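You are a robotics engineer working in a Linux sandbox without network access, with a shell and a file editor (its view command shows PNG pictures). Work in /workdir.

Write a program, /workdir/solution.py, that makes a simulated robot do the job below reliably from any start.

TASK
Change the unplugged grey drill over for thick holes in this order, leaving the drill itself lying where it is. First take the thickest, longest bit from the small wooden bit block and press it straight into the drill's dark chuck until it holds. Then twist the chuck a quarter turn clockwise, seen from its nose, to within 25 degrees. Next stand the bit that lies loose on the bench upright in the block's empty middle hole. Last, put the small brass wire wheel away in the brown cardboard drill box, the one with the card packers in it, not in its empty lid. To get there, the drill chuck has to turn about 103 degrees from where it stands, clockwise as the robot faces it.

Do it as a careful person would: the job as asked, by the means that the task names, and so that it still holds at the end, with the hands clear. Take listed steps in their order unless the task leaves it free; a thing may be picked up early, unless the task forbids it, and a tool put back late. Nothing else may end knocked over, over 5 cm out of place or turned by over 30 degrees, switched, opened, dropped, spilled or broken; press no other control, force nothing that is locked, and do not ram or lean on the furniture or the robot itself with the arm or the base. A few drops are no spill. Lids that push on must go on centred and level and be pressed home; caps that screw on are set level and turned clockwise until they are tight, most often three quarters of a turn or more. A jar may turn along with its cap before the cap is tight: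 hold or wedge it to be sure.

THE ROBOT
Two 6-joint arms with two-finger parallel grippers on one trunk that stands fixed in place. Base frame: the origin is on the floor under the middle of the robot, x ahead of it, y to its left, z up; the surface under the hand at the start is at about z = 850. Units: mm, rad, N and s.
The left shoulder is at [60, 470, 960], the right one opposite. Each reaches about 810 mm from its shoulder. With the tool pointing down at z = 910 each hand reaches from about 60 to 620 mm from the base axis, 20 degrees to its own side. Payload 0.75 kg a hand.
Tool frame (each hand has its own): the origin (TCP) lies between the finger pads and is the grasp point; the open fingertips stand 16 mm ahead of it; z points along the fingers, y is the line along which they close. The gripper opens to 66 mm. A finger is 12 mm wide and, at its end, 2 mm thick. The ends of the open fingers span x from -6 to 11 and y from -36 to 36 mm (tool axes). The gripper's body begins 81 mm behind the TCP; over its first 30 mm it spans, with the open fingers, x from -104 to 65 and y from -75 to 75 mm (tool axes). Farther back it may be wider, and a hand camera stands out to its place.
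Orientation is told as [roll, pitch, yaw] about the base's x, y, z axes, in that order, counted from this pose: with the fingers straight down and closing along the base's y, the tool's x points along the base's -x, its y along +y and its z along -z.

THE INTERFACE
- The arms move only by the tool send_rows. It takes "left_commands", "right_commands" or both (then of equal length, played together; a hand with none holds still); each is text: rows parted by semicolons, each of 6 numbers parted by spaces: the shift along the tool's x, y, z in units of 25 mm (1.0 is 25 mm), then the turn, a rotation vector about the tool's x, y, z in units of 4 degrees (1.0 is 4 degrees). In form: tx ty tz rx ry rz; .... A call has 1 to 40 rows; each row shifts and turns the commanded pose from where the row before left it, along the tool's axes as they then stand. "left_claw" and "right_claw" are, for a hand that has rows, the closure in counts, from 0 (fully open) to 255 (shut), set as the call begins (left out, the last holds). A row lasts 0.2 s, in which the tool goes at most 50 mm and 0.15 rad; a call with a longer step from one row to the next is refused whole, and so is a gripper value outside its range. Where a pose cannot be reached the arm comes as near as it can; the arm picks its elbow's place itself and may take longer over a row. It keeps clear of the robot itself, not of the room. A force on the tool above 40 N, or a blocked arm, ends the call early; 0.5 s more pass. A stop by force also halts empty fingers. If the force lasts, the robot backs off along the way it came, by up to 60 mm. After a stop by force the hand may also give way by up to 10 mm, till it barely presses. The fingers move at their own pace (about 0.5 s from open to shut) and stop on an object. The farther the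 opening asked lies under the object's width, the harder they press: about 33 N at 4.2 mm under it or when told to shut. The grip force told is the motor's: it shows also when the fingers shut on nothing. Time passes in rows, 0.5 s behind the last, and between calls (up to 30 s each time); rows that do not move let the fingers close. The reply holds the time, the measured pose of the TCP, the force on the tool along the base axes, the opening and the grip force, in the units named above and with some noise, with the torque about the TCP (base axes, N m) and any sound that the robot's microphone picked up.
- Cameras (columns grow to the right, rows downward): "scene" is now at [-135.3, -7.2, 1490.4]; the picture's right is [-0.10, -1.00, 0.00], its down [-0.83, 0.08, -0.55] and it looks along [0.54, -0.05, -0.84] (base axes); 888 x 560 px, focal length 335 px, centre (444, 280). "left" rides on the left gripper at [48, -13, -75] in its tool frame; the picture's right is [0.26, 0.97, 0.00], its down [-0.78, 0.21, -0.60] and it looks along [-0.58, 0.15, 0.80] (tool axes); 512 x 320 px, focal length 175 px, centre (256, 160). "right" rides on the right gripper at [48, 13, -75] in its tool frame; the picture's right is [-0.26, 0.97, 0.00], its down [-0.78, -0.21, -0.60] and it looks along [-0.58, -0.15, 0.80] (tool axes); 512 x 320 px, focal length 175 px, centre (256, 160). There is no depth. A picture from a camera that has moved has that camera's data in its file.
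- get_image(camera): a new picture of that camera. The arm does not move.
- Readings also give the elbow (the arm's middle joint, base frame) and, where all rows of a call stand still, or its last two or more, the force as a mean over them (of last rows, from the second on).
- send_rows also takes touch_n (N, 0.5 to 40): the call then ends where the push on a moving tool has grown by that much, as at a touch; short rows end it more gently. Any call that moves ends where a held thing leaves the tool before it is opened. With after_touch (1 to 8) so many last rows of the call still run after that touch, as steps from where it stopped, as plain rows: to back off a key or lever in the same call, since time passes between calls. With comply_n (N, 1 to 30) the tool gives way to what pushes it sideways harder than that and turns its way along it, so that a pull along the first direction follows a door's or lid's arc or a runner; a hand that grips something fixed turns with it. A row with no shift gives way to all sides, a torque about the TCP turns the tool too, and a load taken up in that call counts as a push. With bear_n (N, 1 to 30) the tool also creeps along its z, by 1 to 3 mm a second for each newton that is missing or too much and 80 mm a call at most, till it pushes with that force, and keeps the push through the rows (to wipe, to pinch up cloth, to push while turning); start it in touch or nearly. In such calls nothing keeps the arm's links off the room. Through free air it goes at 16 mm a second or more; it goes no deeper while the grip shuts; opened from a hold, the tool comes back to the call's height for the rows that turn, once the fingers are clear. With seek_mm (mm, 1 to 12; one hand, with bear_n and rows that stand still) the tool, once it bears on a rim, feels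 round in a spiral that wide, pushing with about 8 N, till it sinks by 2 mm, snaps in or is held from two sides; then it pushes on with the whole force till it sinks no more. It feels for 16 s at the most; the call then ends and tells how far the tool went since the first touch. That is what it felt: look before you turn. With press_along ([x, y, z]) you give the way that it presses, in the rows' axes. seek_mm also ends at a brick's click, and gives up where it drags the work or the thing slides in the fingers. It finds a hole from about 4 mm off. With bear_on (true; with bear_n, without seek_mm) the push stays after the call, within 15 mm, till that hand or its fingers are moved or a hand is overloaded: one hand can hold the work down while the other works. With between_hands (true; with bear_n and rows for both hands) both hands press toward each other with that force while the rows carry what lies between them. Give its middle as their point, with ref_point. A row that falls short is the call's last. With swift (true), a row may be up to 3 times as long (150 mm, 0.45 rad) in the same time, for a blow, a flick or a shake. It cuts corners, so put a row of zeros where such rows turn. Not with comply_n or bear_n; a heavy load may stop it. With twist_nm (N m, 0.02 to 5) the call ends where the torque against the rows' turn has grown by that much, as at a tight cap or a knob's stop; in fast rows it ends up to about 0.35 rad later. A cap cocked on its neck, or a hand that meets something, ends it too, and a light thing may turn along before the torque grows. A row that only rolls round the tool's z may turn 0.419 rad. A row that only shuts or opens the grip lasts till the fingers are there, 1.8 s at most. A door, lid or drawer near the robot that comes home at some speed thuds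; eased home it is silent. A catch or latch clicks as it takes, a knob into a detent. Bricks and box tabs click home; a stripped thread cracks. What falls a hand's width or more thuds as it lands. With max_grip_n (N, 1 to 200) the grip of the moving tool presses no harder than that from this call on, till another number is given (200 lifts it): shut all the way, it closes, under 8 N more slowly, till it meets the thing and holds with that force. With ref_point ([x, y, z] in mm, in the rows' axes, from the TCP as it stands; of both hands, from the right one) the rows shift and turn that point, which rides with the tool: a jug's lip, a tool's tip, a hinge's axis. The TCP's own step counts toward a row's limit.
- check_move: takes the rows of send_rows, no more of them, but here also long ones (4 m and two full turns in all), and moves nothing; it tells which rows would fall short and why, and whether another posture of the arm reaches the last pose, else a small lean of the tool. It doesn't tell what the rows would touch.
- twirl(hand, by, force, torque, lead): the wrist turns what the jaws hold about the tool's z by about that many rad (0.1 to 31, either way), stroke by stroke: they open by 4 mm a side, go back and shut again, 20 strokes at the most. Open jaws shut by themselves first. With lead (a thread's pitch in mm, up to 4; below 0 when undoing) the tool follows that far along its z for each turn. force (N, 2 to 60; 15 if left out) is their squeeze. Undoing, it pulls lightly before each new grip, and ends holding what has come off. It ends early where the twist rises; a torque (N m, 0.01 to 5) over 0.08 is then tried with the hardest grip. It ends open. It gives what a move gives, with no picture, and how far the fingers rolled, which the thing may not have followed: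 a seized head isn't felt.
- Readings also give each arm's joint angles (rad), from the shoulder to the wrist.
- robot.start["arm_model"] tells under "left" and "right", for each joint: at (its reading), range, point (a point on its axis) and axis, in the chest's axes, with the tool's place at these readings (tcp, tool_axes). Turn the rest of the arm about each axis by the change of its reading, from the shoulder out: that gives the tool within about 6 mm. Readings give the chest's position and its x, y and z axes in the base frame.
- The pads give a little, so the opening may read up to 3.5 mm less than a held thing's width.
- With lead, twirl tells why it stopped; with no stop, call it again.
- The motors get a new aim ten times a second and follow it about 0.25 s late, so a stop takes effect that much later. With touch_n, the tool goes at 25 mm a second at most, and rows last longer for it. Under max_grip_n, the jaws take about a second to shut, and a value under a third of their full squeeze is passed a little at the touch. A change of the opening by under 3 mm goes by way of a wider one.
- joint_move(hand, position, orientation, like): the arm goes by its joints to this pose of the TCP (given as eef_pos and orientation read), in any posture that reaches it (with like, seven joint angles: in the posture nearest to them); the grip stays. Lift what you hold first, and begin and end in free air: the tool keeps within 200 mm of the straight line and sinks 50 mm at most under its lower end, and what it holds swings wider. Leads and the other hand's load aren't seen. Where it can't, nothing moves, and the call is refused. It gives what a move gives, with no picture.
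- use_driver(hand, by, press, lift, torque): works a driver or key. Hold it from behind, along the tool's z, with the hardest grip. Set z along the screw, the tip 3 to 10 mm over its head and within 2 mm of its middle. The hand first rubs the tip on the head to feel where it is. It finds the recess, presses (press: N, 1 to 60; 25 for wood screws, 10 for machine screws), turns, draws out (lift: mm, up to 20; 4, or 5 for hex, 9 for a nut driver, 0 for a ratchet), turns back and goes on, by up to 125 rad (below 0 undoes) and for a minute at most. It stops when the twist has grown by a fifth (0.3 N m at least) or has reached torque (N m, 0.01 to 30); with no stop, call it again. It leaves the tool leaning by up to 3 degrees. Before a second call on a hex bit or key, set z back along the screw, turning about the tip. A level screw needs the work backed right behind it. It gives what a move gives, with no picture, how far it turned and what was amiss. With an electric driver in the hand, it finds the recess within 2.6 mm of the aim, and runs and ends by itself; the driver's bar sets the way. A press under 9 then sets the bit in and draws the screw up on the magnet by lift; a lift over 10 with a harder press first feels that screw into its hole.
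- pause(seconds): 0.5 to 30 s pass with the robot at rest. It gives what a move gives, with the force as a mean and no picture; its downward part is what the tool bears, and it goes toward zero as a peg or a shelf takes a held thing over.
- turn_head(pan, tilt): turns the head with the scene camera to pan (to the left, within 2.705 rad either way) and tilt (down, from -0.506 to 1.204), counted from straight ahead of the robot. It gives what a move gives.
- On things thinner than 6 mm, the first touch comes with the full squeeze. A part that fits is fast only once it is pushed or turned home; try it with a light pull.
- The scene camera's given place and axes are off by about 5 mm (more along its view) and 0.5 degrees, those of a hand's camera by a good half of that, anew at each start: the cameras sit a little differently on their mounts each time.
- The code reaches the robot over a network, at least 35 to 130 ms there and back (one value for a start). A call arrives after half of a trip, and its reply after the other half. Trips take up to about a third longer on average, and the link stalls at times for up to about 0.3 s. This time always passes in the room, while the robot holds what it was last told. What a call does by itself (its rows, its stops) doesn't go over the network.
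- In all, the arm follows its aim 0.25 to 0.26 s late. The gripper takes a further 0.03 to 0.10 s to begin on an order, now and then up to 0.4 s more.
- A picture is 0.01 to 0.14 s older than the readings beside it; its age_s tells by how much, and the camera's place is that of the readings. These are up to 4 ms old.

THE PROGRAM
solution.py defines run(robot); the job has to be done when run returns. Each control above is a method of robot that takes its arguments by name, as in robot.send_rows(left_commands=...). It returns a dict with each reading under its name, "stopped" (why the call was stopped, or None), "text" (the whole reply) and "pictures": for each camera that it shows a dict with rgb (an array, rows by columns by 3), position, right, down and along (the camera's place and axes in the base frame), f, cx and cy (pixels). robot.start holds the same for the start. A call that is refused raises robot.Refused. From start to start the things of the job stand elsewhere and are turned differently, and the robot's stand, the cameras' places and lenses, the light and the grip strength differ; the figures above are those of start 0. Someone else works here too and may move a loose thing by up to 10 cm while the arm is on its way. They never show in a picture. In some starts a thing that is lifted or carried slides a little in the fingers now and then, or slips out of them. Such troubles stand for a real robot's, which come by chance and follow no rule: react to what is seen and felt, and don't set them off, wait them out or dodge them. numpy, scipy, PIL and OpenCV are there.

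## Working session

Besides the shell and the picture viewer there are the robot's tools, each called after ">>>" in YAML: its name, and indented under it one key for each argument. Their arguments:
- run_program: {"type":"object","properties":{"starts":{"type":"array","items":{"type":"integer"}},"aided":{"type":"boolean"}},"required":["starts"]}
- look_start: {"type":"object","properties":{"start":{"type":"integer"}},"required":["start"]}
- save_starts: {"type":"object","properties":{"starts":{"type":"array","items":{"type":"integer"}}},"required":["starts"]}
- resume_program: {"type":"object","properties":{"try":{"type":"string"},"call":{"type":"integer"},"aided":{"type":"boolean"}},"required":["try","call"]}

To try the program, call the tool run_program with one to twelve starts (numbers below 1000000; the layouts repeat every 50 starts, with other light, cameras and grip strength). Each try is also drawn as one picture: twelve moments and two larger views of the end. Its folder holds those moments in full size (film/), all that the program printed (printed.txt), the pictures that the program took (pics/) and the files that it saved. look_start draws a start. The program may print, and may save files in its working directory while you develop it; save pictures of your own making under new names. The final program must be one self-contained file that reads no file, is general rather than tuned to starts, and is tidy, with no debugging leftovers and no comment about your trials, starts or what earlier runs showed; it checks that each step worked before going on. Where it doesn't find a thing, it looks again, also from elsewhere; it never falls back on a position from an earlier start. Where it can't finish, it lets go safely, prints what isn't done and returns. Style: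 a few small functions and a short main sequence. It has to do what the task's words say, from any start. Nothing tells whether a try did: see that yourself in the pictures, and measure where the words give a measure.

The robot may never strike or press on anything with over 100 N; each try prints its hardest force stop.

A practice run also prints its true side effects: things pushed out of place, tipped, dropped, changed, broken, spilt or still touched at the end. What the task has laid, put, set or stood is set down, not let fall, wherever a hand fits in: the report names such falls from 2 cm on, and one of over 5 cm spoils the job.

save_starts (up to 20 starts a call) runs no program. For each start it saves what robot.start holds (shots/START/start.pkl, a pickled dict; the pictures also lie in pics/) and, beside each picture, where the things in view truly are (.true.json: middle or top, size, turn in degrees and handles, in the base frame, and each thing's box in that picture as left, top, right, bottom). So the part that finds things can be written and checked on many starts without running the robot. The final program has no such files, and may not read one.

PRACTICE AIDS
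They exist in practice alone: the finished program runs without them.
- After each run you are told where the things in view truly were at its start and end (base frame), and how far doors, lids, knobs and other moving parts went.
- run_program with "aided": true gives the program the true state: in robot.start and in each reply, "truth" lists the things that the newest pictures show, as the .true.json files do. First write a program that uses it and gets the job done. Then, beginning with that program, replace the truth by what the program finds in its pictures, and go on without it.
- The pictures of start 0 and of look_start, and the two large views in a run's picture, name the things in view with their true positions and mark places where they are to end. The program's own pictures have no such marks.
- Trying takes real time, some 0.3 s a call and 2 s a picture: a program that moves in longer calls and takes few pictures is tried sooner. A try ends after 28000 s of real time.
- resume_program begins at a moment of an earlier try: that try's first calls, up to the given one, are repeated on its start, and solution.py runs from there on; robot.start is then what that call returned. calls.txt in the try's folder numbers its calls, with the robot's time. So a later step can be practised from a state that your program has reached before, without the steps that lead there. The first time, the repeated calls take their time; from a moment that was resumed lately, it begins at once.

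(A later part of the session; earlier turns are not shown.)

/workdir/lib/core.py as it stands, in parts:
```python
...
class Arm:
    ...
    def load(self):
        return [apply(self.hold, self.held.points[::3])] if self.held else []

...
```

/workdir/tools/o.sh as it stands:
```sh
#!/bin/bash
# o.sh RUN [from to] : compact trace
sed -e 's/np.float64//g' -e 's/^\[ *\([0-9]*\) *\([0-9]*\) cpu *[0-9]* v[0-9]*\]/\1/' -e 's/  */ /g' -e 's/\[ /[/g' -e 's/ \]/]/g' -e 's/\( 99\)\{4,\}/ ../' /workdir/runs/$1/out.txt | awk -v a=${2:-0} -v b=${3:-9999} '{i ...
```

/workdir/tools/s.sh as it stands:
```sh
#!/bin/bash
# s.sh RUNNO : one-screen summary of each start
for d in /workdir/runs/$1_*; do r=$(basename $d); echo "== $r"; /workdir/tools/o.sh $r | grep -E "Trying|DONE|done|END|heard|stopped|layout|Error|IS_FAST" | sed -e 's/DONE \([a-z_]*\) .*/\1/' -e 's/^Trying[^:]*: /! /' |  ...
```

```bash
cd /workdir; tools/s.sh 038; tools/o.sh 038_start72 | grep -v "^[0-9]* fit" | sed -n 1,200p | cut -c1-140 | tail -130
```

```text
== 038_start54
layout 4; [call 171 heard: snap];184 chuck_thick_bit;229 twist_chuck;348 stand_loose_bit;393 box_wheel;The job is done.;397 END real 1154 s rss 545;

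== 038_start57
layout 7; [call 166 heard: snap];179 chuck_thick_bit;229 twist_chuck;297 stand_loose_bit;342 box_wheel;The job is done.;348 END real 924 s rss 537;

== 038_start66
layout 16; [call 161 heard: snap];174 chuck_thick_bit;217 twist_chuck;285 stand_loose_bit;329 box_wheel;The job is done.;333 END real 905 s rss 517;

== 038_start72
layout 22;114 IS_FAST False [-2.58 -3.1 -11.4];! the thick bit does not go home in the chuck; [call 166 heard: click]; [call 167 heard: click];177 IS_FAST False [-0.16 10.64 -10.21];! the drill is no longer where it was; [call 205 heard: click]; [call 288 heard: click];323 IS_FAST False [-2.91 -0.11 -19.64];! the thick bit does not find the chuck's mouth;484 IS_FAST False [-7.41 1.02 -21.83];! the thick bit does not find the chuck's mouth;! no pose is both within reach and clear;! no pose is both within reach and clear;! no pose is both within reach and clear;! no pose is both within reach and clear;Not done: press the thick bit into the chuck; twist the chuck a quarter turn; stand the loose bit in the block's middle hole; put the wire wheel in th;530 END real 1590 s rss 583;

== 038_start81
layout 31; [call 130 heard: snap];143 chuck_thick_bit;192 twist_chuck;256 stand_loose_bit;300 box_wheel;The job is done.;304 END real 855 s rss 540;

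== 038_start98
layout 48; [call 178 heard: snap];190 chuck_thick_bit;230 twist_chuck;! the loose bit has slid in the fingers;! the loose bit does not find the hole;450 stand_loose_bit; [call 461 heard: thud];519 box_wheel;The job is done.;523 END real 1407 s rss 604;

152 SIGHT [-0.1 10.4 -3.9] drill [369 -7 874] 96.0 96 electric [499 3 892] -11.0 9 trig -0.0
157 SIGHT [1.3 12.4 -11.9] drill [370 -5 874] 93.0 96 electric [500 5 890] -12.0 7 trig -0.0
161 settle right 3 [0.1 -0.2 0.4] drill [454 -192 865] -17.0 0
162 press right [0. -0. 0.] at [361.2 -1.2 870.9] gap [1.7 -0.9 0.1] F [-5.9, -6.8, 0.8] thick [313 7 871] 78.0 89
163 press right [1. -0. 0.] at [361.3 -2.2 871.1] gap [1.5 0.2 1.4] F [-0.5, 5.4, -7.5] thick [313 5 871] 78.0 89
164 press right [1. -0. 0.] at [361.3 -2.8 871.5] gap [1.1 -0.2 2.6] F [0.3, 17.4, -7.7] thick [313 5 872] 78.0 89
 [refused joint_move: it found no way there; nothing moved]
165 press right [1. -0. 0.] at [361.2 -2.3 871.8] gap [1.6 1.3 2.2] F [-2.4, 0.5, -7.2] thick [313 5 872] 78.0 89
 [refused joint_move: it found no way there; nothing moved]
 [call 166 heard: click]
166 press right [1. -0. 0.] at [362.8 -1.6 873.2] gap [-0.1 -0.4 -0.1] F [-0.6, 9.3, -7.8] thick [315 6 873] 78.0 89
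 [call 167 heard: click]
174 choose inspect left clear [17 20 24 44 ..] q [-1.15 0.77 0.75 0.51 1.34 -1.38]
174 travel left clear [99 .. 28 11 17]
177 IS_FAST False [-0.16 10.64 -10.21]
Trying to press the thick bit into the chuck: the drill is no longer where it was
179 travel left clear [11 25 ..]
186 choose insert_thick_bit right clear [8 8 28 27 45 8 99 78 3] q [1.37 0.94 1.13 -1. 1.17 -1.31] 0.0
197 SIGHT [2.6 0.2 -21.3] drill [375 7 875] 104.0 96 electric [503 35 891] -3.0 8 trig -0.0
202 settle right 4 [-0.1 0.2 -0.3] drill [454 -192 865] -17.0 0
203 press right [0. -0. 0.] at [367.1 10.4 873.8] gap [0.3 -0.8 -0.6] F [-5.9, -16.7, 2.0] thick [318 11 875] 86.0 89
204 press right [1. -0. 0.] at [368.1 9.1 873.] gap [-0.7 0.7 1.7] F [1.4, 12.3, -7.5] thick [319 10 874] 86.0 90
 [call 205 heard: click]
205 press right [1. -0. 0.] at [368.1 7.6 874.] gap [-1. 1.2 2.2] F [4.8, 17.4, -7.2] thick [319 8 875] 86.0 89
206 press right [1. -0. 0.] at [367.9 8.3 874.9] gap [-0.7 2.4 1.3] F [-2.0, -7.2, -7.5] thick [319 9 876] 85.0 88
207 press right [1. -0. 0.] at [367.8 9.8 875.5] gap [-0.5 -0.1 -0.3] F [-3.2, -6.8, 1.5] thick [319 10 877] 84.0 87
211 SIGHT [0.2 0.2 1.3] drill [376 7 875] 111.0 96 electric [499 53 890] 5.0 8 trig 2.7
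216 SIGHT [-3.6 -2.4 -8.] drill [377 6 875] 114.0 95 electric [497 57 891] 7.0 8 trig 2.9
223 settle right 6 [0.3 -0.3 0.3] drill [454 -192 865] -17.0 0
224 press right [0. 0. 0.] at [367.7 8.1 871.5] gap [1.8 -0.5 2.1] F [-6.5, -19.4, 1.1] thick [319 1 875] 93.0 85
225 press right [1. 0. 0.] at [368. 8.1 871.4] gap [1.4 -0.4 3.8] F [-1.3, 3.1, -8.5] thick [319 1 875] 93.0 85
226 press right [1. 0. 0.] at [369. 6.8 874.2] gap [0.4 -0.1 2.5] F [2.9, 20.8, -6.7] thick [320 0 878] 92.0 85
227 press right [1. 0. 0.] at [369.5 6.1 874.9] gap [-0.3 2.6 1.7] F [-0.8, -2.7, -7.7] thick [320 -1 878] 92.0 85
228 press right [1. 0. 0.] at [369.3 7.3 875.2] gap [0.1 0.4 0.5] F [-2.6, -10.1, -1.1] thick [320 0 878] 93.0 85
232 SIGHT [-0.3 10.7 -0.4] drill [379 18 875] 118.0 95 electric [494 79 890] 12.0 7 trig 3.8
237 SIGHT [-1.5 9.8 -9.5] drill [379 18 875] 118.0 95 electric [494 79 890] 12.0 7 trig 3.8
246 settle right 8 [-0.2 0.5 0.3] drill [454 -192 865] -17.0 0
247 press right [0. 0. 0.] at [370.4 20.5 874.7] gap [-0. -0.2 -0.8] F [-5.5, -16.5, 3.0] thick [322 9 878] 98.0 87
248 press right [1. 0. 0.] at [370.9 21.3 873.8] gap [-0.6 -0.9 1.6] F [2.7, 8.9, -3.6] thick [323 9 877] 99.0 87
249 press right [1. 0. 0.] at [370.8 19. 874.4] gap [-0.4 0.5 2.5] F [5.7, 19.8, -5.7] thick [323 7 878] 98.0 86
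250 press right [1. 0. 0.] at [370.9 18.8 875.9] gap [-1. 2.6 1.] F [-2.0, -12.2, -5.0] thick [323 7 880] 97.0 84
251 press right [1. 0. 0.] at [370.6 19.9 876.] gap [-0.4 0.4 -0.1] F [-5.0, -16.7, 3.6] thick [323 8 880] 97.0 84
255 SIGHT [0.4 -1.6 1.4] drill [379 18 875] 116.0 95 electric [498 73 891] 9.0 8 trig -0.0
260 SIGHT [-2. -0.8 -6.6] drill [379 18 875] 116.0 95 electric [498 73 891] 9.0 8 trig -0.0
266 settle right 5 [0.1 0. -0.1] drill [454 -192 865] -17.0 0
267 press right [0. 0. 0.] at [369.5 20.5 873.7] gap [1.9 -0.2 0.1] F [-8.2, -19.2, 3.3] thick [321 9 876] 97.0 87
268 press right [1. 0. 0.] at [369.4 20.5 873.5] gap [1.8 -0.1 1.8] F [-2.0, 4.0, -7.2] thick [321 9 876] 97.0 87
269 press right [1. 0. 0.] at [370.4 19.2 873.8] gap [0.9 0.2 3.1] F [0.9, 6.9, -8.0] thick [322 8 876] 97.0 87
270 press right [1. 0. 0.] at [370.5 20.6 875.4] gap [0.5 0.7 1.3] F [-1.5, -7.6, -8.4] thick [322 10 878] 97.0 87
271 press right [1. 0. 0.] at [371.4 20.6 876.2] gap [-0.2 -0.2 -0.4] F [0.4, 3.1, -7.6] thick [323 10 878] 97.0 85
275 SIGHT [0.8 -0.2 1.8] drill [382 20 875] 122.0 96 electric [493 88 890] 16.0 7 trig 0.7
280 SIGHT [-2.6 -1.9 -7.4] drill [382 19 875] 124.0 96 electric [492 90 890] 18.0 7 trig 2.5
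287 settle right 6 [0.1 -0.2 -0.4] drill [454 -192 865] -17.0 0
 [call 288 heard: click]
288 press right [0. 0. 0.] at [372.7 19.3 872.1] gap [1.5 0.8 1.7] F [-6.6, -16.4, 2.2] thick [326 2 877] 103.0 83
289 press right [1. 0. 0.] at [373.5 19.3 872.2] gap [0.6 0.9 3.1] F [-2.9, -4.9, -9.0] thick [326 2 877] 103.0 83
290 press right [1. 0. 0.] at [373.5 18.8 873.1] gap [0.8 0.5 3.8] F [0.8, 3.0, -9.6] thick [326 2 878] 102.0 83
291 press right [1. 0. 0.] at [373.4 19.2 874.1] gap [0.3 2. 2.7] F [-0.8, 2.9, -6.1] thick [326 2 879] 102.0 82
292 press right [1. 0. 0.] at [373. 20.2 874.5] gap [1.1 0.1 1.3] F [-2.9, -5.6, -8.4] thick [326 3 879] 101.0 82
296 SIGHT [-1.4 7.3 -0.6] drill [381 26 875] 119.0 95 electric [487 104 884] 21.0 7 trig -0.0
301 SIGHT [-3.5 7.3 -10.7] drill [381 26 875] 118.0 95 electric [487 104 884] 21.0 7 trig -0.0
306 settle right 4 [-0.1 0.1 0.1] drill [454 -192 865] -17.0 0
307 press right [0. 0. 0.] at [368.8 28.2 872.6] gap [3.9 0.3 1.3] F [-10.3, -18.9, 5.6] thick [324 8 877] 106.0 84
308 press right [1. 0. 0.] at [368.9 28.6 871.9] gap [3.7 -0. 3.5] F [-4.5, 6.6, -4.0] thick [324 9 876] 106.0 85
309 press right [1. 0. 0.] at [368.7 28.2 872.] gap [4.1 -0.5 5.] F [-4.8, -3.1, -9.4] thick [324 8 876] 107.0 85
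310 press right [1. 0. 0.] at [368.9 28.1 872.4] gap [3.3 1.5 4.5] F [-3.9, -2.0, -8.8] thick [324 8 877] 107.0 84
311 press right [1. 0. 0.] at [368.8 28.1 872.4] gap [3.8 0.4 3.5] F [-4.4, 3.5, -6.9] thick [324 8 877] 106.0 84
315 SIGHT [-0.8 -1.1 -1.8] drill [381 28 875] 116.0 95 electric [487 105 884] 21.0 7 trig -0.0
323 IS_FAST False [-2.91 -0.11 -19.64]
Trying to press the thick bit into the chuck: the thick bit does not find the chuck's mouth
332 choose insert_thick_bit right clear [10 10 28 26 40 -4 99 75 3] q [1.32 0.77 1.46 -1.29 0.77 -1.35] 0.0
343 SIGHT [2.8 0.5 -23.1] drill [381 27 875] 116.0 95 electric [487 105 884] 21.0 7 trig -0.0
352 settle right 8 [1.2 -0.8 -0.] drill [454 -192 865] -17.0 0
353 press right [0. 0. 0.] at [368. 28.6 870.9] gap [5.3 -0.1 2.6] F [-11.0, -21.1, 4.7] thick [325 7 872] 109.0 87
354 press right [1. 0. 0.] at [367.9 28.8 870.7] gap [5.2 -0.3 4.3] F [-4.0, 1.8, -8.0] thick [325 7 872] 109.0 88
355 press right [1. 0. 0.] at [368.1 28.3 870.6] gap [5.2 -0.6 5.9] F [-6.5, -1.2, -9.2] thick [325 7 872] 110.0 87
356 press right [1. 0. 0.] at [368.2 28.2 871.3] gap [4.4 1.3 5.1] F [-7.0, -8.0, -9.0] thick [325 7 873] 109.0 87
357 press right [1. 0. 0.] at [368.2 28.3 871.8] gap [4.8 0.2 3.7] F [-6.2, -7.3, -7.3] thick [325 7 874] 109.0 86
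361 SIGHT [-1.5 -1.8 -2.4] drill [381 28 875] 117.0 95 electric [487 105 884] 20.0 7 trig -0.0
366 SIGHT [-4.3 -0.6 -11.1] drill [381 28 875] 118.0 95 electric [487 105 884] 20.0 7 trig -0.0
375 settle right 8 [1.1 -0.2 0.3] drill [454 -192 865] -17.0 0
376 press right [0. 0. 0.] at [368.4 27.7 871.5] gap [5.4 0.3 2.1] F [-10.7, -20.1, 5.3] thick [325 7 873] 110.0 85
377 press right [1. 0. 0.] at [368.1 28.6 871.7] gap [5.6 -0.5 3.5] F [-6.7, -4.1, -4.0] thick [325 7 873] 109.0 85
378 press right [1. 0. 0.] at [368. 28.6 871.8] gap [5.9 -1.4 5.] F [-4.7, -2.2, -9.0] thick [325 7 873] 109.0 85
379 press right [1. 0. 0.] at [368. 28.6 871.7] gap [5.1 0.5 4.8] F [-5.8, -4.5, -9.5] thick [325 7 873] 109.0 85
380 press right [1. 0. 0.] at [367.9 28.8 872.] gap [5.7 -0.7 3.6] F [-4.6, 4.7, -5.9] thick [325 7 874] 109.0 85
384 SIGHT [-2.2 -1.9 -3.4] drill [381 28 875] 133.0 95 electric [487 105 884] 20.0 7 trig -0.0
389 SIGHT [-5.1 -1.2 -11.8] drill [381 28 875] 134.0 95 electric [487 105 884] 20.0 7 trig -0.0
398 settle right 8 [1.4 -0.7 0.4] drill [454 -192 865] -17.0 0
399 press right [0. 0. 0.] at [368.6 28.2 872.3] gap [5.5 -0.4 1.6] F [-11.8, -18.2, 6.0] thick [325 7 873] 110.0 86
400 press right [1. 0. 0.] at [368.4 28.7 871.9] gap [5.6 -0.8 3.5] F [-9.0, -7.1, -3.0] thick [325 7 873] 110.0 86
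401 press right [1. 0. 0.] at [368.4 28.6 872.] gap [5.8 -1.6 4.9] F [-5.6, -1.4, -9.1] thick [325 7 873] 110.0 86
402 press right [1. 0. 0.] at [368.4 28.5 872.1] gap [5.1 0.4 4.7] F [-6.5, -5.6, -10.4] thick [325 7 873] 110.0 86
403 press right [1. 0. 0.] at [368.5 28.7 872.4] gap [5.5 -0.7 3.5] F [-7.0, -4.0, -7.0] thick [325 7 874] 110.0 86
407 SIGHT [-1.6 -1.9 -3.] drill [381 28 875] -100.0 95 electric [488 105 884] 20.0 7 trig -0.0
412 SIGHT [-4.6 -1.3 -11.3] drill [381 28 875] -100.0 95 electric [487 105 884] 20.0 7 trig -0.0
421 settle right 8 [0.8 -0.2 0.1] drill [454 -192 865] -17.0 0
422 press right [0. 0. 0.] at [369.2 27.9 871.3] gap [5.2 0.1 2.3] F [-11.8, -18.5, 5.0] thick [326 6 873] 110.0 85
423 press right [1. 0. 0.] at [368.9 28.6 871.3] gap [5.3 -0.5 3.9] F [-7.3, -10.3, -7.0] thick [326 6 873] 110.0 85
424 press right [1. 0. 0.] at [368.8 28.7 871.3] gap [5.7 -1.5 5.3] F [-5.9, -1.3, -9.9] thick [326 6 873] 110.0 85
425 press right [1. 0. 0.] at [368.9 28.8 871.7] gap [4.8 0.3 4.9] F [-6.3, -9.7, -8.4] thick [326 7 874] 110.0 84
426 press right [1. 0. 0.] at [368.8 28.9 872.] gap [5.4 -0.8 3.7] F [-6.0, -6.2, -8.6] thick [325 7 874] 110.0 84
430 SIGHT [-2.8 -2.3 -2.4] drill [381 28 875] -76.0 95 electric [488 105 884] 20.0 7 trig -0.0
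435 SIGHT [-5.2 -1.3 -11.] drill [381 28 875] -76.0 95 electric [487 105 884] 20.0 7 trig -0.0
444 settle right 8 [0.7 -0.2 -0.] drill [454 -192 865] -17.0 0
445 press right [0. 0. 0.] at [368.5 28.2 871.5] gap [5.5 -0.4 2.4] F [-11.5, -19.7, 5.3] thick [326 6 873] 110.0 84
446 press right [1. 0. 0.] at [368.7 28.6 871.4] gap [5.2 -0.7 3.9] F [-5.3, -3.6, -6.6] thick [325 7 873] 110.0 84
447 press right [1. 0. 0.] at [368.6 28.7 871.5] gap [5.4 -1.7 5.4] F [-4.1, 5.1, -10.2] thick [325 7 873] 110.0 84
448 press right [1. 0. 0.] at [368.6 28.8 871.6] gap [4.7 0.1 5.2] F [-6.2, -5.4, -10.1] thick [325 7 873] 110.0 84
449 press right [1. 0. 0.] at [368.7 28.8 872.] gap [5.1 -0.9 3.8] F [-4.9, -3.4, -7.4] thick [325 7 874] 110.0 84
453 SIGHT [-2.6 -1.9 -2.8] drill [381 29 875] -71.0 95 electric [488 105 884] 20.0 7 trig -0.0
458 SIGHT [-6.4 -1.2 -11.5] drill [381 28 875] -71.0 95 electric [487 105 884] 20.0 7 trig -0.0
467 settle right 8 [0.9 -0.6 -0.2] drill [454 -192 865] -17.0 0
468 press right [0. 0. 0.] at [368.7 28.6 872.4] gap [5.3 -0.4 1.4] F [-10.1, -19.1, 7.1] thick [325 8 873] 109.0 85
469 press right [1. 0. 0.] at [368.7 28.8 872.3] gap [5.2 -0.5 3.] F [-6.9, -8.6, -1.7] thick [325 8 873] 109.0 85
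470 press right [1. 0. 0.] at [368.7 28.9 872.3] gap [5.4 -1.4 4.5] F [-4.9, 6.1, -10.0] thick [325 8 874] 109.0 85
471 press right [1. 0. 0.] at [368.6 29.1 872.4] gap [4.8 0.1 4.3] F [-6.6, -9.3, -8.7] thick [325 8 874] 108.0 85
472 press right [1. 0. 0.] at [368.8 29.2 872.9] gap [5. -0.8 2.9] F [-6.3, -5.0, -6.0] thick [325 8 874] 108.0 84
476 SIGHT [-2.4 -1.6 -3.] drill [381 29 875] -70.0 95 electric [488 106 884] 20.0 7 trig -0.0
484 IS_FAST False [-7.41 1.02 -21.83]
Trying to press the thick bit into the chuck: the thick bit does not find the chuck's mouth
Trying to press the thick bit into the chuck: no pose is both within reach and clear
Trying to press the thick bit into the chuck: no pose is both within reach and clear
Trying to press the thick bit into the chuck: no pose is both within reach and clear
Trying to press the thick bit into the chuck: no pose is both within reach and clear
521 choose set_down right clear [6 6 34 34 62 37 99 98 0] q [1.36 0.25 2.01 -0.96 0.76 -1.43]
526 settle right 3 [0.1 -0.2 -0.6] drill [454 -192 865] -17.0 0
528 let go right drill [400 36 877] -106.6 electric [488 105 884] 20.0 7 twisted 0.0
Not done: press the thick bit into the chuck; twist the chuck a quarter turn; stand the loose bit in the block's middle hole; put the wire w
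530 END real 1590 s rss 583
```

View /workdir/runs/038_start72/film.png

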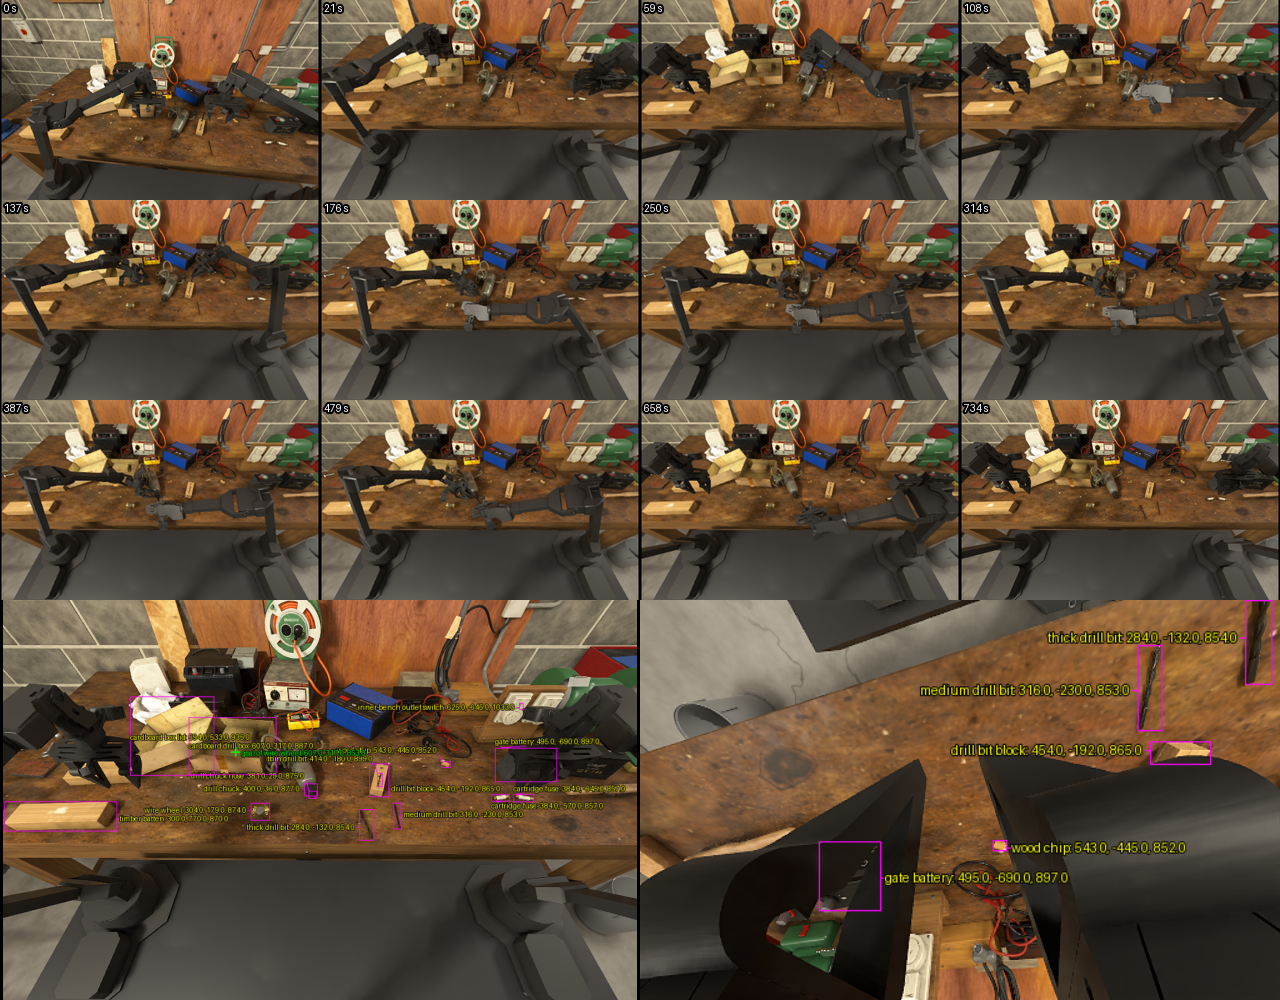

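```bash
cd /workdir; tools/o.sh 038_start72 76 160 | grep -v "^[0-9]* fit" | cut -c1-140; cat tools/drift.py | head -40; python3 tools/drift.py 20 2>&1 | tail -50
```

```text
78 choose insert_thick_bit right clear [8 8 31 31 54 16 99 87 2] q [1.37 1.02 0.93 -0.83 1.41 -1.22] 0.0
89 SIGHT [0.4 2.8 -18.2] drill [355 -16 874] 92.0 96 electric [485 -29 892] -21.0 9 trig -0.0
93 settle right 3 [-0.1 0.1 0.4] drill [454 -192 865] -17.0 0
94 press right [0. -0. 0.] at [346.3 -9.9 872.8] gap [2.2 -1.9 0.] F [1.0, 15.2, -0.5] thick [301 7 874] 66.0 88
95 press right [1. -0. 0.] at [349. -12.3 873.7] gap [-0.7 0.5 0.7] F [5.5, 24.5, -5.4] thick [304 4 875] 67.0 89
96 press right [1. -0. 0.] at [348.9 -13.3 873.9] gap [-1.1 0.7 1.9] F [7.4, 25.3, -5.2] thick [304 3 875] 68.0 89
97 press right [1. -0. 0.] at [349.1 -12.8 874.1] gap [-0.6 2. 1.7] F [0.9, 1.7, -8.0] thick [304 4 875] 67.0 88
98 press right [1. -0. 0.] at [349.4 -11.7 875.] gap [-1.1 -0. -0.2] F [3.5, 10.2, -5.9] thick [304 4 876] 67.0 87
102 SIGHT [0.2 -0.4 2.5] drill [356 -16 874] 91.0 96 electric [487 -19 891] -17.0 8 trig -0.0
103 press right [1. -0. 0.] at [351. -13.3 875.6] gap [-0.5 0.9 -0.6] F [4.2, 24.2, -2.9] thick [305 1 875] 70.0 88
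107 SIGHT [1.8 -0.9 -0.3] drill [361 -18 873] 97.0 97 electric [491 -6 891] -11.0 8 trig 0.9
114 IS_FAST False [-2.58 -3.1 -11.4]
Trying to press the thick bit into the chuck: the thick bit does not go home in the chuck
123 choose insert_thick_bit right clear [8 9 29 31 47 16 99 82 2] q [1.38 0.87 1.24 -0.96 1.15 -1.15] 0.09
134 SIGHT [1. 1.2 -21.5] drill [361 -17 874] 96.0 97 electric [491 -7 891] -11.0 8 trig 1.2
143 settle right 8 [-0. -0.3 -2.4] drill [454 -192 865] -17.0 0
144 press right [0. -0. 0.] at [353.7 -14.2 871.3] gap [-0.1 -0.3 0.7] F [-3.8, -14.1, 2.0] thick [305 -7 873] 78.0 88
145 press right [1. -0. 0.] at [354.6 -14.7 872.6] gap [-1.2 0.3 1.] F [4.7, 20.7, -6.2] thick [306 -7 874] 78.0 88
146 press right [1. -0. 0.] at [353.9 -17.8 872.7] gap [-0.8 2.4 2.3] F [4.5, 20.5, -6.1] thick [306 -10 874] 78.0 88
147 press right [1. -0. 0.] at [354.5 -14.5 875.9] gap [-1.1 1. -0.9] F [-2.8, -14.3, -1.9] thick [306 -7 877] 78.0 88
148 press right [1. -0. 0.] at [354.1 -14.2 873.7] gap [-0.8 -0.2 0.3] F [0.8, 0.7, 4.7] thick [306 -7 875] 78.0 88
152 SIGHT [-0.1 10.4 -3.9] drill [369 -7 874] 96.0 96 electric [499 3 892] -11.0 9 trig -0.0
157 SIGHT [1.3 12.4 -11.9] drill [370 -5 874] 93.0 96 electric [500 5 890] -12.0 7 trig -0.0
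"""drift.py [from] : drill drift by phase in B layouts"""
import sys,pickle,glob,re,numpy as np
for f in sorted(glob.glob('/workdir/runs/*/log.pkl')):
    run=f.split('/')[-2]
    if run<(sys.argv[1] if len(sys.argv)>1 else '015'):continue
    D=pickle.load(open(f,'rb'));T={};H=[]
    for n,k,r in D['log']:
        for t in r.get('truth') or []:
            if 'centre' in t:T[t['name']]=t
        if 'electric drill' in T:H.append((*T['electric drill']['centre'],T['electric drill']['yaw'],*T.get('grey drill cord',{'centre':(0,0,0)})['centre'],T['drill chuck']['now'],T.get('drill trigger',{}).get('now',0),k.get('max_grip_n',0)==8))
    if not H:continue
    H=np.array(H,float)
    if H[0,3]>-12 and len(sys.argv)<3:continue
    i=int(H[:,-1].argmax())-1 if H[:,-1].any() else len(H)-1
    d=lambda j:'%4.0f %4.0f y%4.0f'%(*(H[j]-H[0])[[0,1,3]],)
    print(run.ljust(14),len(H),'before twist',d(i),'| end',d(-1),'cord',(H[-1]-H[0])[4:7].astype(int),'chuck %.0f trig max %.1f'%(H[-1,7],H[:,8].max()))
```

```bash
cd /workdir; cat lib/devtrace.py
```

```text
"""Dev only: wraps the program with a watchdog, a trace and a log."""
from rec import *
import signal,faulthandler,functools,os
def install(G):
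    S={}
    def say(*a): print('[%4d %5.0f cpu%4.0f v%d]'%(len(S['rec'].log),S['rec'].t,time.process_time(),len(S['rec'].rig.views)),*a)
    G['say']=say
    def wrap(owner,name,after):
        get=owner.get if isinstance(owner,dict) else lambda n:getattr(owner,n,None)
        f=get(name)
        if f is None:return
        @functools.wraps(f)
        def g(*a,**k):
            n=len(S['rec'].log);r=f(*a,**k)
            try: after(r,n,*a,**k)
            except Exception as e: print('trace error',name,repr(e))
            return r
        owner.__setitem__(name,g) if isinstance(owner,dict) else setattr(owner,name,g)
    Room,Arm=G['Room'],G['Arm'];A=np.array
    init=Room.__init__
    def init2(s,r): init(s,r);S['rec'].rig=s
    Room.__init__=init2
    S['fits']=[]
    def vid(v): return [i for i,w in enumerate(S['rec'].rig.views) if w.rgb is v.rgb][0]
    NAME={'thick bit':('thick drill bit',-53),'loose bit':('medium drill bit',-47),'drill':('drill chuck nose',7),'chuck':('drill chuck nose',7),'bit block':('drill bit block',-15),'wire wheel':('wire wheel',-17.3),'drill box':('cardboard drill box',-37)}
    def tr(n):
        t=S['rec'].truth.get(n)
        return '' if not t else '%s %s %s %s'%(n.split()[0],A(t['centre'],int),t.get('yaw',t.get('now')),t.get('tilt',''))
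    def f_fit(r,n,part,guess,views,spread=None):
        ids=[vid(v) for v in views];riding=views[0] is not S['rec'].rig.views[ids[0]]
        S['fits'].append(dict(part=part.name,guess=guess,ids=ids,poses=[v.pose for v in views],spread=spread,result=r,truth=dict(S['rec'].truth),by=sys._getframe(2).f_code.co_name,call=n))
        if S['fits'][-1]['by']=='search': S['fits'].pop();return
        nm,z=NAME.get(part.name,('',0));t=S['rec'].truth.get(nm);p=S['rec'].rig.right.tool()@r if riding else r
        say('fit#%d'%(len(S['fits'])-1),part.name,r[:3,3].round(1),'d',G['apply'](np.linalg.inv(guess),r[:3,3]).round(1),'c %.2f'%G['clearness'](part,r,views),
            A([G['clearness'](part,r,[v]) for v in views[-4:]]),'err',(G['apply'](p,[0,0,z])-t['centre']).round(1) if t else '')
    wrap(G,'fit',f_fit)
    def f_search(r,n,room,part,views,guesses,spread=None):
        if r: f_fit(room.places[part],n,part,room.places[part],views,spread)
        else: say('search',part.name,'nothing of',len(guesses))
    wrap(Room,'search',f_search)
    def f_choose(r,n,room,options,opening=None,but=None):
        who=sys._getframe(2).f_code.co_name;arm=r[0]
        c=room.clearances(arm.hand(opening or arm.width)+arm.load(),r[1],room.obstacles(arm,but)).min(1)
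        if who!='inspect' or c.min()<20: say('choose',who,arm.name,'clear',np.minimum(c,99).astype(int),'q',arm.joints(r[1][-1]),*[np.round(x,2) for x in r[2:] if np.ndim(x)<2])
    wrap(Room,'choose',f_choose)
    follow=Arm.follow
    def follow2(arm,path,*a,**k):
        room=S['rec'].rig
        if sys._getframe(1).f_code.co_name=='travel':
            c=room.clearances(arm.hand(arm.width)+arm.load(),arm.tool(path),room.obstacles(arm)).min(0)
            if c.min()<14: say('travel',arm.name,'clear',np.minimum(c,99).astype(int))
        return follow(arm,path,*a,**k)
    Arm.follow=follow2
    wrap(Arm,'settle',lambda r,n,arm,goal,point=np.zeros(3),*a,**k:say('settle',arm.name,len(S['rec'].log)-n,arm.gap(goal,point).round(1),tr('drill bit block') if arm.held else ''))
    wrap(Arm,'press',lambda r,n,arm,goal,point,force:say('press',arm.name,force.round(0),'at',G['apply'](arm.tool(),point).round(1),'gap',arm.gap(goal,point).round(1),'F',S['rec'].last[arm.name+'_force'],tr('thick drill bit') if arm.name=='right' else tr('drill chuck')))
    wrap(G,'sight_mouth',lambda r,n,room,*a,**k:say('SIGHT',r.round(1),tr('drill chuck nose'),tr('electric drill'),'trig',S['rec'].truth.get('drill trigger',{}).get('now')))
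    wrap(G,'is_fast',lambda r,n,room:say('IS_FAST',r,G['apply'](np.linalg.inv(room.places[G['DRILL']])@room.right.tool(),room.right.tip)))
    wrap(Arm,'grip',lambda r,n,arm,o,*a:o==0 and say('grip',arm.name,r))
    wrap(Arm,'withdraw',lambda r,n,arm,*a:say('let go',arm.name,tr('drill chuck'),tr('electric drill'),'twisted %.1f'%np.degrees(S['rec'].rig.twisted)))
    for st in ('chuck_thick_bit','twist_chuck','stand_loose_bit','box_wheel'):
        wrap(G,st,lambda r,n,room,st=st:say('DONE',st,*[tr(x) for x in('thick drill bit','drill chuck','medium drill bit','drill bit block','wire wheel')]))
    real=G['run']
    def run(robot):
        out=sys.stdout;sys.stdout=open('out.txt','w',buffering=1)
        def late(*a): raise KeyboardInterrupt('watchdog')
        limit=G.get('LIMIT',3000)
        faulthandler.dump_traceback_later(limit+90,exit=True,file=sys.stdout)
        faulthandler.enable(sys.stdout)
        try: signal.signal(signal.SIGALRM,late);signal.alarm(limit)
        except ValueError: print('no alarm')
        rec=S['rec']=Rec(robot);t0=time.time()
        try: G.get('main',real)(rec)
        except BaseException: print("\n".join(l for l in traceback.format_exc().split("\n") if "^^" not in l))
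        signal.alarm(0);faulthandler.cancel_dump_traceback_later()
        say('END real %.0f s'%(time.time()-t0),'rss',__import__('resource').getrusage(0).ru_maxrss>>10)
        dump(rec,rec.rig,dict(fits=S['fits'],cord=rec.rig.cord,places={p.name:v for p,v in rec.rig.places.items()}))
    return run
```

```bash
cd /workdir; python3 tools/drift.py 015 2>&1 | tail -50; ls runs | tr '\n' ' '; ls exp
```

```text
019_start0     245 before twist    7   -7 y  -3 | end    7   -7 y  -3 cord [ 5 -7 -2] chuck -70 trig max 0.7
020_start0     522 before twist    6   38 y  13 | end    6   38 y  13 cord [ 3 45 -3] chuck -72 trig max 1.8
021_start16    371 before twist    3   50 y  17 | end    3   50 y  17 cord [-3 59 -6] chuck -94 trig max 1.6
022_start0     299 before twist    2    4 y   1 | end    4   18 y   9 cord [ 2 25 -2] chuck -105 trig max 0.7
022_start10    331 before twist    0    0 y   0 | end    0    0 y   0 cord [0 0 0] chuck 13 trig max -0.0
022_start7     350 before twist   15   28 y  11 | end   15   28 y  11 cord [10 37 -4] chuck -103 trig max 3.0
023_start15    321 before twist   17   23 y  10 | end   17   23 y  10 cord [13 32 -4] chuck 1 trig max 1.2
023_start16    338 before twist   53   38 y  -5 | end   53   38 y  -5 cord [42 48  0] chuck 38 trig max 4.1
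023_start19    312 before twist    5    7 y   2 | end    4    6 y   3 cord [ 3  8 -1] chuck -86 trig max 0.6
023_start22    188 before twist    0    0 y   0 | end    0    0 y   0 cord [0 0 0] chuck 13 trig max -0.0
024_start15    195 before twist   16   36 y   6 | end   16   36 y   6 cord [14 42 -4] chuck 14 trig max 3.2
024_start16    234 before twist    5    9 y   1 | end    5    9 y   0 cord [ 3  9 -2] chuck -79 trig max 0.9
024_start22    203 before twist    2    2 y   0 | end    2    2 y   0 cord [1 3 0] chuck 13 trig max -0.0
025_start15    235 before twist   12   35 y  10 | end   10   44 y  15 cord [ 7 55 -2] chuck -84 trig max 1.7
025_start22    250 before twist    3    6 y   2 | end    4    6 y   2 cord [2 7 0] chuck -81 trig max 0.3
025_start24    167 before twist    2    5 y   1 | end    2    5 y   1 cord [ 2  7 -1] chuck -83 trig max -0.0
025_start28    257 before twist   23   -3 y   0 | end   23   -3 y   0 cord [20  3 -5] chuck 2 trig max 2.2
025_start32    231 before twist    4   11 y   2 | end    4   12 y   2 cord [ 3 14 -5] chuck -80 trig max 0.6
025_start38    260 before twist    4   12 y   5 | end    4   11 y   6 cord [ 2 17 -1] chuck -77 trig max 0.2
026_start15    403 before twist    8   18 y   4 | end    8   18 y   4 cord [ 7 19 -3] chuck 11 trig max -0.0
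026_start28    382 before twist    4    6 y   2 | end    4    6 y   2 cord [2 7 0] chuck 11 trig max 0.6
026_start38    369 before twist    2    6 y   3 | end    2    6 y   3 cord [1 8 0] chuck 13 trig max 0.7
026_start40    381 before twist    4    6 y   2 | end    4    6 y   2 cord [ 2  7 -1] chuck 13 trig max 0.5
027_start65    344 before twist    9   21 y   6 | end    9   14 y   2 cord [ 7 20 -3] chuck -103 trig max 1.5
027_start94    379 before twist   11   21 y   7 | end   11   22 y   7 cord [10 27 -3] chuck -83 trig max 2.0
032_start107   389 before twist    2    4 y   0 | end    3   58 y  27 cord [-13  87 -14] chuck -109 trig max 6.2
032_start116   440 before twist    6   11 y   1 | end    6   17 y   3 cord [ 4 19 -3] chuck -105 trig max 1.4
032_start122   444 before twist   18   56 y  22 | end   20   50 y  20 cord [11 70 -4] chuck -89 trig max 2.8
033_start107   91 before twist   -2  -25 y -14 | end   15  -40 y -33 cord [  4 -62   1] chuck -71 trig max 4.2
035_start107   164 before twist    0    0 y   0 | end    1  -14 y  -8 cord [ -1 -17   1] chuck 12 trig max -0.0
036_start107   119 before twist    0    0 y   0 | end    2    2 y  -6 cord [0 0 0] chuck 21 trig max -0.0
038_start57    348 before twist    2    5 y   2 | end    3    8 y   2 cord [ 2  9 -1] chuck -72 trig max -0.0
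038_start66    333 before twist    4    6 y   0 | end    5    8 y  -1 cord [ 2  7 -1] chuck -72 trig max 1.9
038_start72    530 before twist    3  134 y  41 | end    3  134 y  41 cord [-24 168 -13] chuck -107 trig max 5.2
004_start1 005_start1 005_start2 006_start1 007_start1 008_start1 009_start2 010_start2 011_start2 012_start0 012_start16 012_start18 012_start26 012_start35 012_start4 012_start45 012_start6 013_start0 013_start2 014_start0 014_start2 015_start2 016_start2 016_start3 016_start9 017_start2 017_start3 018_start0 018_start14 018_start9 019_start0 019_start14 019_start9 020_start0 020_start2 021_start16 021_start4 022_start0 022_start10 022_start3 022_start7 023_start15 023_start16 023_start18 023_start19 023_start2 023_start22 023_start26 023_start5 023_start6 023_start8 024_start15 024_start16 024_start18 024_start22 024_start26 024_start30 025_start15 025_start22 025_start24 025_start28 025_start32 025_start38 026_start15 026_start26 026_start28 026_start38 026_start40 027_start52 027_start58 027_start65 027_start68 027_start91 027_start94 028_start68 029_start12 029_start2 029_start3 029_start30 029_start33 029_start5 030_start101 030_start104 030_start107 030_start113 030_start122 030_start130 031_start104 032_start104 032_start107 032_start116 032_start122 032_start135 032_start148 033_start107 034_start107 035_start107 036_start107 037_start107 038_start54 038_start57 038_start66 038_start72 038_start81 038_start98 common.py
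e1.py
e10.py
e11.py
e12.py
e13.py
e14.py
e15.py
e16.py
e2.py
e3.py
e4.py
e5.py
e6.py
e7.py
e8.py
e9.py
restore.py
trace.py
```

```bash
cd /workdir; cat > tools/creep.py <<'EOF'
"""creep.py RUN [a b]: drill truth over time"""
import sys,pickle,numpy as np
D=pickle.load(open('/workdir/runs/%s/log.pkl'%sys.argv[1],'rb'));a,b=(int(sys.argv[2]),int(sys.argv[3])) if len(sys.argv)>3 else (0,9999)
last=None
for i,(n,k,r) in enumerate(D['log']):
    T={t['name']:t for t in r.get('truth') or [] if 'centre' in t}
    if not a<=i<=b or n!='get_image':continue
    g=lambda nm,*ks:' '.join([str(np.array(T[nm]['centre'],int))]+[str(T[nm].get(x)) for x in ks]) if nm in T else '-'
    s=(g('drill chuck nose'),g('electric drill','yaw','tilt'),g('grey drill cord'),g('drill plug'),g('drill trigger','now'),g('cardboard drill box'))
    if s!=last:print(i+1,'%.1f'%r.get('time',0),*s,sep=' | ')
    last=s
EOF
python3 tools/creep.py 038_start72 80 330 | sed -e 's/  */ /g' -e 's/\[ /[/g'
```

```text
82 | 0.0 | [355 -16 874] | [485 -29 892] -21.0 9 | [547 -30 911] | [567 -164 872] | [518 -28 896] -0.0 | [619 260 887]
100 | 0.0 | [356 -16 874] | [487 -19 891] -17.0 8 | [549 -18 910] | [572 -161 871] | [520 -16 895] -0.0 | [619 260 887]
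105 | 0.0 | [359 -17 874] | [489 -13 891] -14.0 8 | [551 -10 909] | [575 -155 871] | [523 -8 896] 0.6 | [619 260 887]
107 | 0.0 | [361 -18 873] | [491 -6 891] -11.0 8 | [553 -2 910] | [573 -148 871] | [524 0 896] 0.9 | [619 260 887]
111 | 0.0 | [361 -17 874] | [491 -7 891] -11.0 8 | [553 -2 910] | [572 -148 871] | [525 0 896] 1.2 | [619 260 887]
150 | 0.0 | [368 -9 874] | [497 9 891] -8.0 8 | [558 16 910] | [586 -131 871] | [530 18 896] 0.3 | [619 260 887]
152 | 0.0 | [369 -7 874] | [499 3 892] -11.0 9 | [560 8 910] | [587 -133 873] | [532 10 896] -0.0 | [619 260 887]
155 | 0.0 | [370 -7 874] | [500 3 892] -11.0 9 | [560 8 911] | [588 -132 872] | [532 9 896] -0.0 | [619 260 887]
157 | 0.0 | [370 -5 874] | [500 5 890] -12.0 7 | [560 10 909] | [589 -132 872] | [532 11 894] -0.0 | [619 260 887]
168 | 0.0 | [374 9 872] | [501 42 886] -1.0 10 | [556 58 904] | [622 -98 875] | [536 54 890] 3.7 | [619 260 887]
170 | 0.0 | [375 7 875] | [502 35 891] -3.0 8 | [558 47 909] | [619 -100 871] | [535 46 895] 1.0 | [619 260 887]
174 | 0.0 | [375 7 875] | [503 35 891] -3.0 8 | [556 47 909] | [619 -100 871] | [535 46 895] 0.5 | [619 260 887]
177 | 0.0 | [375 7 875] | [503 35 891] -3.0 8 | [556 48 909] | [619 -100 871] | [534 46 895] -0.0 | [619 260 887]
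209 | 0.0 | [376 7 875] | [499 53 890] 5.0 8 | [551 73 908] | [640 -66 871] | [531 68 895] 2.7 | [616 269 887]
214 | 0.0 | [377 6 875] | [497 57 891] 7.0 8 | [549 79 909] | [647 -52 871] | [529 74 896] 2.9 | [615 276 887]
230 | 0.0 | [379 18 875] | [494 79 890] 12.0 7 | [544 103 908] | [660 -22 871] | [525 98 894] 3.8 | [611 294 887]
253 | 0.0 | [379 18 875] | [498 73 891] 9.0 8 | [546 99 908] | [658 -14 871] | [526 90 895] -0.0 | [611 294 887]
255 | 0.0 | [379 18 875] | [498 73 891] 9.0 8 | [546 99 909] | [658 -14 871] | [526 90 895] -0.0 | [611 294 887]
273 | 0.0 | [381 20 875] | [495 83 890] 14.0 8 | [541 111 908] | [655 -8 871] | [522 103 894] 0.4 | [611 300 887]
275 | 0.0 | [382 20 875] | [493 88 890] 16.0 7 | [538 117 908] | [653 -3 874] | [520 108 894] 0.7 | [609 306 887]
278 | 0.0 | [382 19 875] | [492 90 890] 18.0 7 | [537 121 908] | [654 4 871] | [519 113 894] 2.5 | [608 309 887]
294 | 0.0 | [381 26 875] | [487 104 884] 21.0 7 | [522 139 899] | [656 14 871] | [511 127 886] -0.0 | [607 317 887]
313 | 0.0 | [381 27 875] | [487 105 884] 21.0 7 | [522 140 899] | [657 14 871] | [512 128 886] -0.0 | [607 317 887]
315 | 0.0 | [381 28 875] | [487 105 884] 21.0 7 | [522 140 899] | [657 14 871] | [512 128 886] -0.0 | [607 317 887]
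320 | 0.0 | [381 27 875] | [487 105 884] 21.0 7 | [522 139 899] | [657 14 871] | [511 128 886] -0.0 | [607 317 887]
331 | 0.0 | [381 27 875] | [487 105 884] 21.0 7 | [523 138 898] | [657 14 871] | [511 128 886] -0.0 | [607 317 887]
```

```bash
cd /workdir; ls runs/038_start72; for r in runs/027_* runs/032_* runs/038_*; do r=$(basename $r); echo "== $r $(grep -m1 layout runs/$r/out.txt)"; tools/o.sh $r | grep -E "SIGHT|snap|press right|Trying to press" | awk '/press right/{n++;next} /SIGHT/{s=$0; sub(/.*SIGHT /,"",s); sub(/\].*/,"]",s); printf "%s%s ", (n==5?"*":(n==0?"o":"")), s; n=0; next} {printf "%s ", ($0~/snap/?"SNAP":"RETRY")}' | cut -c1-620; echo; done
```

```text
calls.txt
film
film.png
log.pkl
out.txt
pics
printed.txt
solution.py
== 027_start52 layout 2
SNAP 

== 027_start58 layout 8
SNAP 

== 027_start65 layout 15
SNAP 

== 027_start68 layout 18
SNAP 

== 027_start91 layout 41
SNAP 

== 027_start94 layout 44
RETRY SNAP 

== 032_start104 layout 4
o[3.8 -0.5 -19.5] *[-0.5 -0.3 2.6] [-0.9 -0.1 3.5] [-0.4 -0.3 3.9] [-0.1 -0.8 6.2] [0.1 -0.5 9.9] SNAP [0.9 -0.9 12.5] [0.9 -1. 12.5] [0.4 -1. 12.2] [0.4 -0.7 12.1] [0.4 -0.5 12.8] [0.3 -0.9 12.6] [0.3 -0.5 12.4] 

== 032_start107 layout 7
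o[0.3 1.9 -16.4] *[-0.8 1.4 1.8] o[-4.7 1.8 -6.8] *[-0.8 -0.5 -1.] o[-3.5 -0.1 -10.7] *[-1.9 -2.1 -3.3] o[-5.2 -1.6 -10.5] *[-1. 0.7 3.6] [-1.5 1.2 5.3] [-1.3 0.5 9.4] SNAP [-1.1 0.9 12.] 

== 032_start116 layout 16
o[-4.8 3.1 -20.] *[2.3 2.8 -1.1] o[0.4 2.9 -9.3] *[0.8 -2.2 -0.7] o[0.2 -1.7 -9.] *[1.6 -1. -0.7] o[1.5 -1. -9.3] *[-0.9 1.3 2.] o[-4.7 2.1 -5.7] *[0.8 -1.7 -1.3] o[-2.3 0.5 -7.9] *[1.1 -0.9 -1.1] RETRY o[0.3 0.3 -20.9] *[0.3 -0.1 -2.5] o[-3.1 -0.1 -11.1] *[-0.1 0.3 2.7] [-1.1 1.6 3.2] [-0.8 1.2 6.3] [-1.2 1.1 12.4] SNAP [-0.8 0.9 11.6] 

== 032_start122 layout 22
o[1.4 1.7 -21.8] *[1.5 -0.4 -1.3] o[-0.2 -1.6 -9.4] *[-1.2 9.1 -4.8] o[-2. 7.9 -12.7] *[1.2 -0.9 1.5] o[-1.9 -4.1 -6.7] *[0.2 -0.3 1.8] o[-0.7 -2.9 -6.1] *[-1.5 -0.9 -1.1] o[-2.9 -0.7 -8.9] *[-0.1 0.2 2.5] [0.1 -0.2 3.8] [-0.2 -0.3 4.6] [-0.1 -0.2 4.8] [0.6 -0.2 5.3] [-1.9 0.8 7.4] [-1.4 0.2 8.9] [-1.5 0.1 9.2] [-1.5 -0.7 9.9] [-1.7 -0.3 10.4] [-2.4 -0.6 11.] SNAP [2. -0.3 13.4] 

== 032_start135 layout 35
o[0.8 1.9 -17.4] *[-0.3 -0.4 2.4] [0.6 -0.5 3.6] [0.9 -0.8 4.5] [0.8 -0.7 6.6] [0.3 -0.4 9.5] SNAP [-0.1 -1.1 12.1] 

== 032_start148 layout 48
o[-1.3 2.5 -21.4] *[-2. -1.9 -0.1] o[-3.7 -1.8 -8.5] *[0.2 -0.5 3.5] [-0.5 0.3 4.1] [-0.1 -0.3 4.9] [-0. 0.1 7.] [-0. 0.7 10.1] [0.1 0.6 12.7] SNAP [0. 0.2 11.9] 

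== 038_start54 layout 4
o[3.6 -0.2 -20.3] *[-2. -0.9 -2.1] o[-4. 0.1 -10.] *[-0.6 -0.2 -0.1] o[-2. -0.2 -7.3] *[-0.1 -0.2 2.8] [0.6 0.8 3.2] [-0.4 -0.4 3.7] [0.2 -0.9 5.6] [0.2 -0.5 8.7] [0.5 -0.2 11.5] SNAP [0.6 -0. 12.5] 

== 038_start57 layout 7
o[4.9 -0.1 -21.1] *[-0.4 -0. 1.6] o[-2.4 0.1 -6.8] *[-0.2 0.1 2.1] o[-1.6 -0.4 -6.9] *[0.1 0.1 2.3] [0.4 -0.3 2.4] [-0.2 0.3 6.] [-0.1 0.1 10.2] SNAP [-0.2 -0.3 10.4] 

== 038_start66 layout 16
o[0.9 2.8 -19.9] *[-1.4 1.1 -1.2] o[-2.9 2.8 -8.9] *[-0.3 -2.1 -0.9] o[1.6 -2.1 -8.4] *[-1. 1.6 2.4] [-1.5 1.8 3.1] [-1.9 1.4 5.4] [-1.4 0.8 11.2] SNAP [-1.5 1.2 12.1] 

== 038_start72 layout 22
o[0.4 2.8 -18.2] *[0.2 -0.4 2.5] [1.8 -0.9 -0.3] RETRY o[1. 1.2 -21.5] *[-0.1 10.4 -3.9] o[1.3 12.4 -11.9] RETRY *[2.6 0.2 -21.3] *[0.2 0.2 1.3] o[-3.6 -2.4 -8.] *[-0.3 10.7 -0.4] o[-1.5 9.8 -9.5] *[0.4 -1.6 1.4] o[-2. -0.8 -6.6] *[0.8 -0.2 1.8] o[-2.6 -1.9 -7.4] *[-1.4 7.3 -0.6] o[-3.5 7.3 -10.7] *[-0.8 -1.1 -1.8] RETRY o[2.8 0.5 -23.1] *[-1.5 -1.8 -2.4] o[-4.3 -0.6 -11.1] *[-2.2 -1.9 -3.4] o[-5.1 -1.2 -11.8] *[-1.6 -1.9 -3.] o[-4.6 -1.3 -11.3] *[-2.8 -2.3 -2.4] o[-5.2 -1.3 -11.] *[-2.6 -1.9 -2.8] o[-6.4 -1.2 -11.5] *[-2.4 -1.6 -3.] RETRY RETRY RETRY RETRY RETRY 

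== 038_start81 layout 31
o[-1.2 0.7 -21.9] *[-0.8 1. 2.4] [-0.8 1.1 5.1] [-0.7 0.8 6.1] [-0.5 1.1 8.8] [-0.4 1.1 12.3] SNAP [0.5 0.4 12.5] 

== 038_start98 layout 48
o[-1.4 2.9 -19.7] *[-0.3 0.6 1.7] o[-2.2 1.3 -5.2] *[-1.2 0.1 1.3] o[-3.4 3.1 -7.3] *[-2. -1.3 0.5] o[-3.1 -0.7 -8.] *[-0.7 0.8 2.7] [-1.3 1.4 4.2] [-0.8 0.6 5.1] [-0.8 1.8 9.4] SNAP [-1.5 1.6 13.3] 
```

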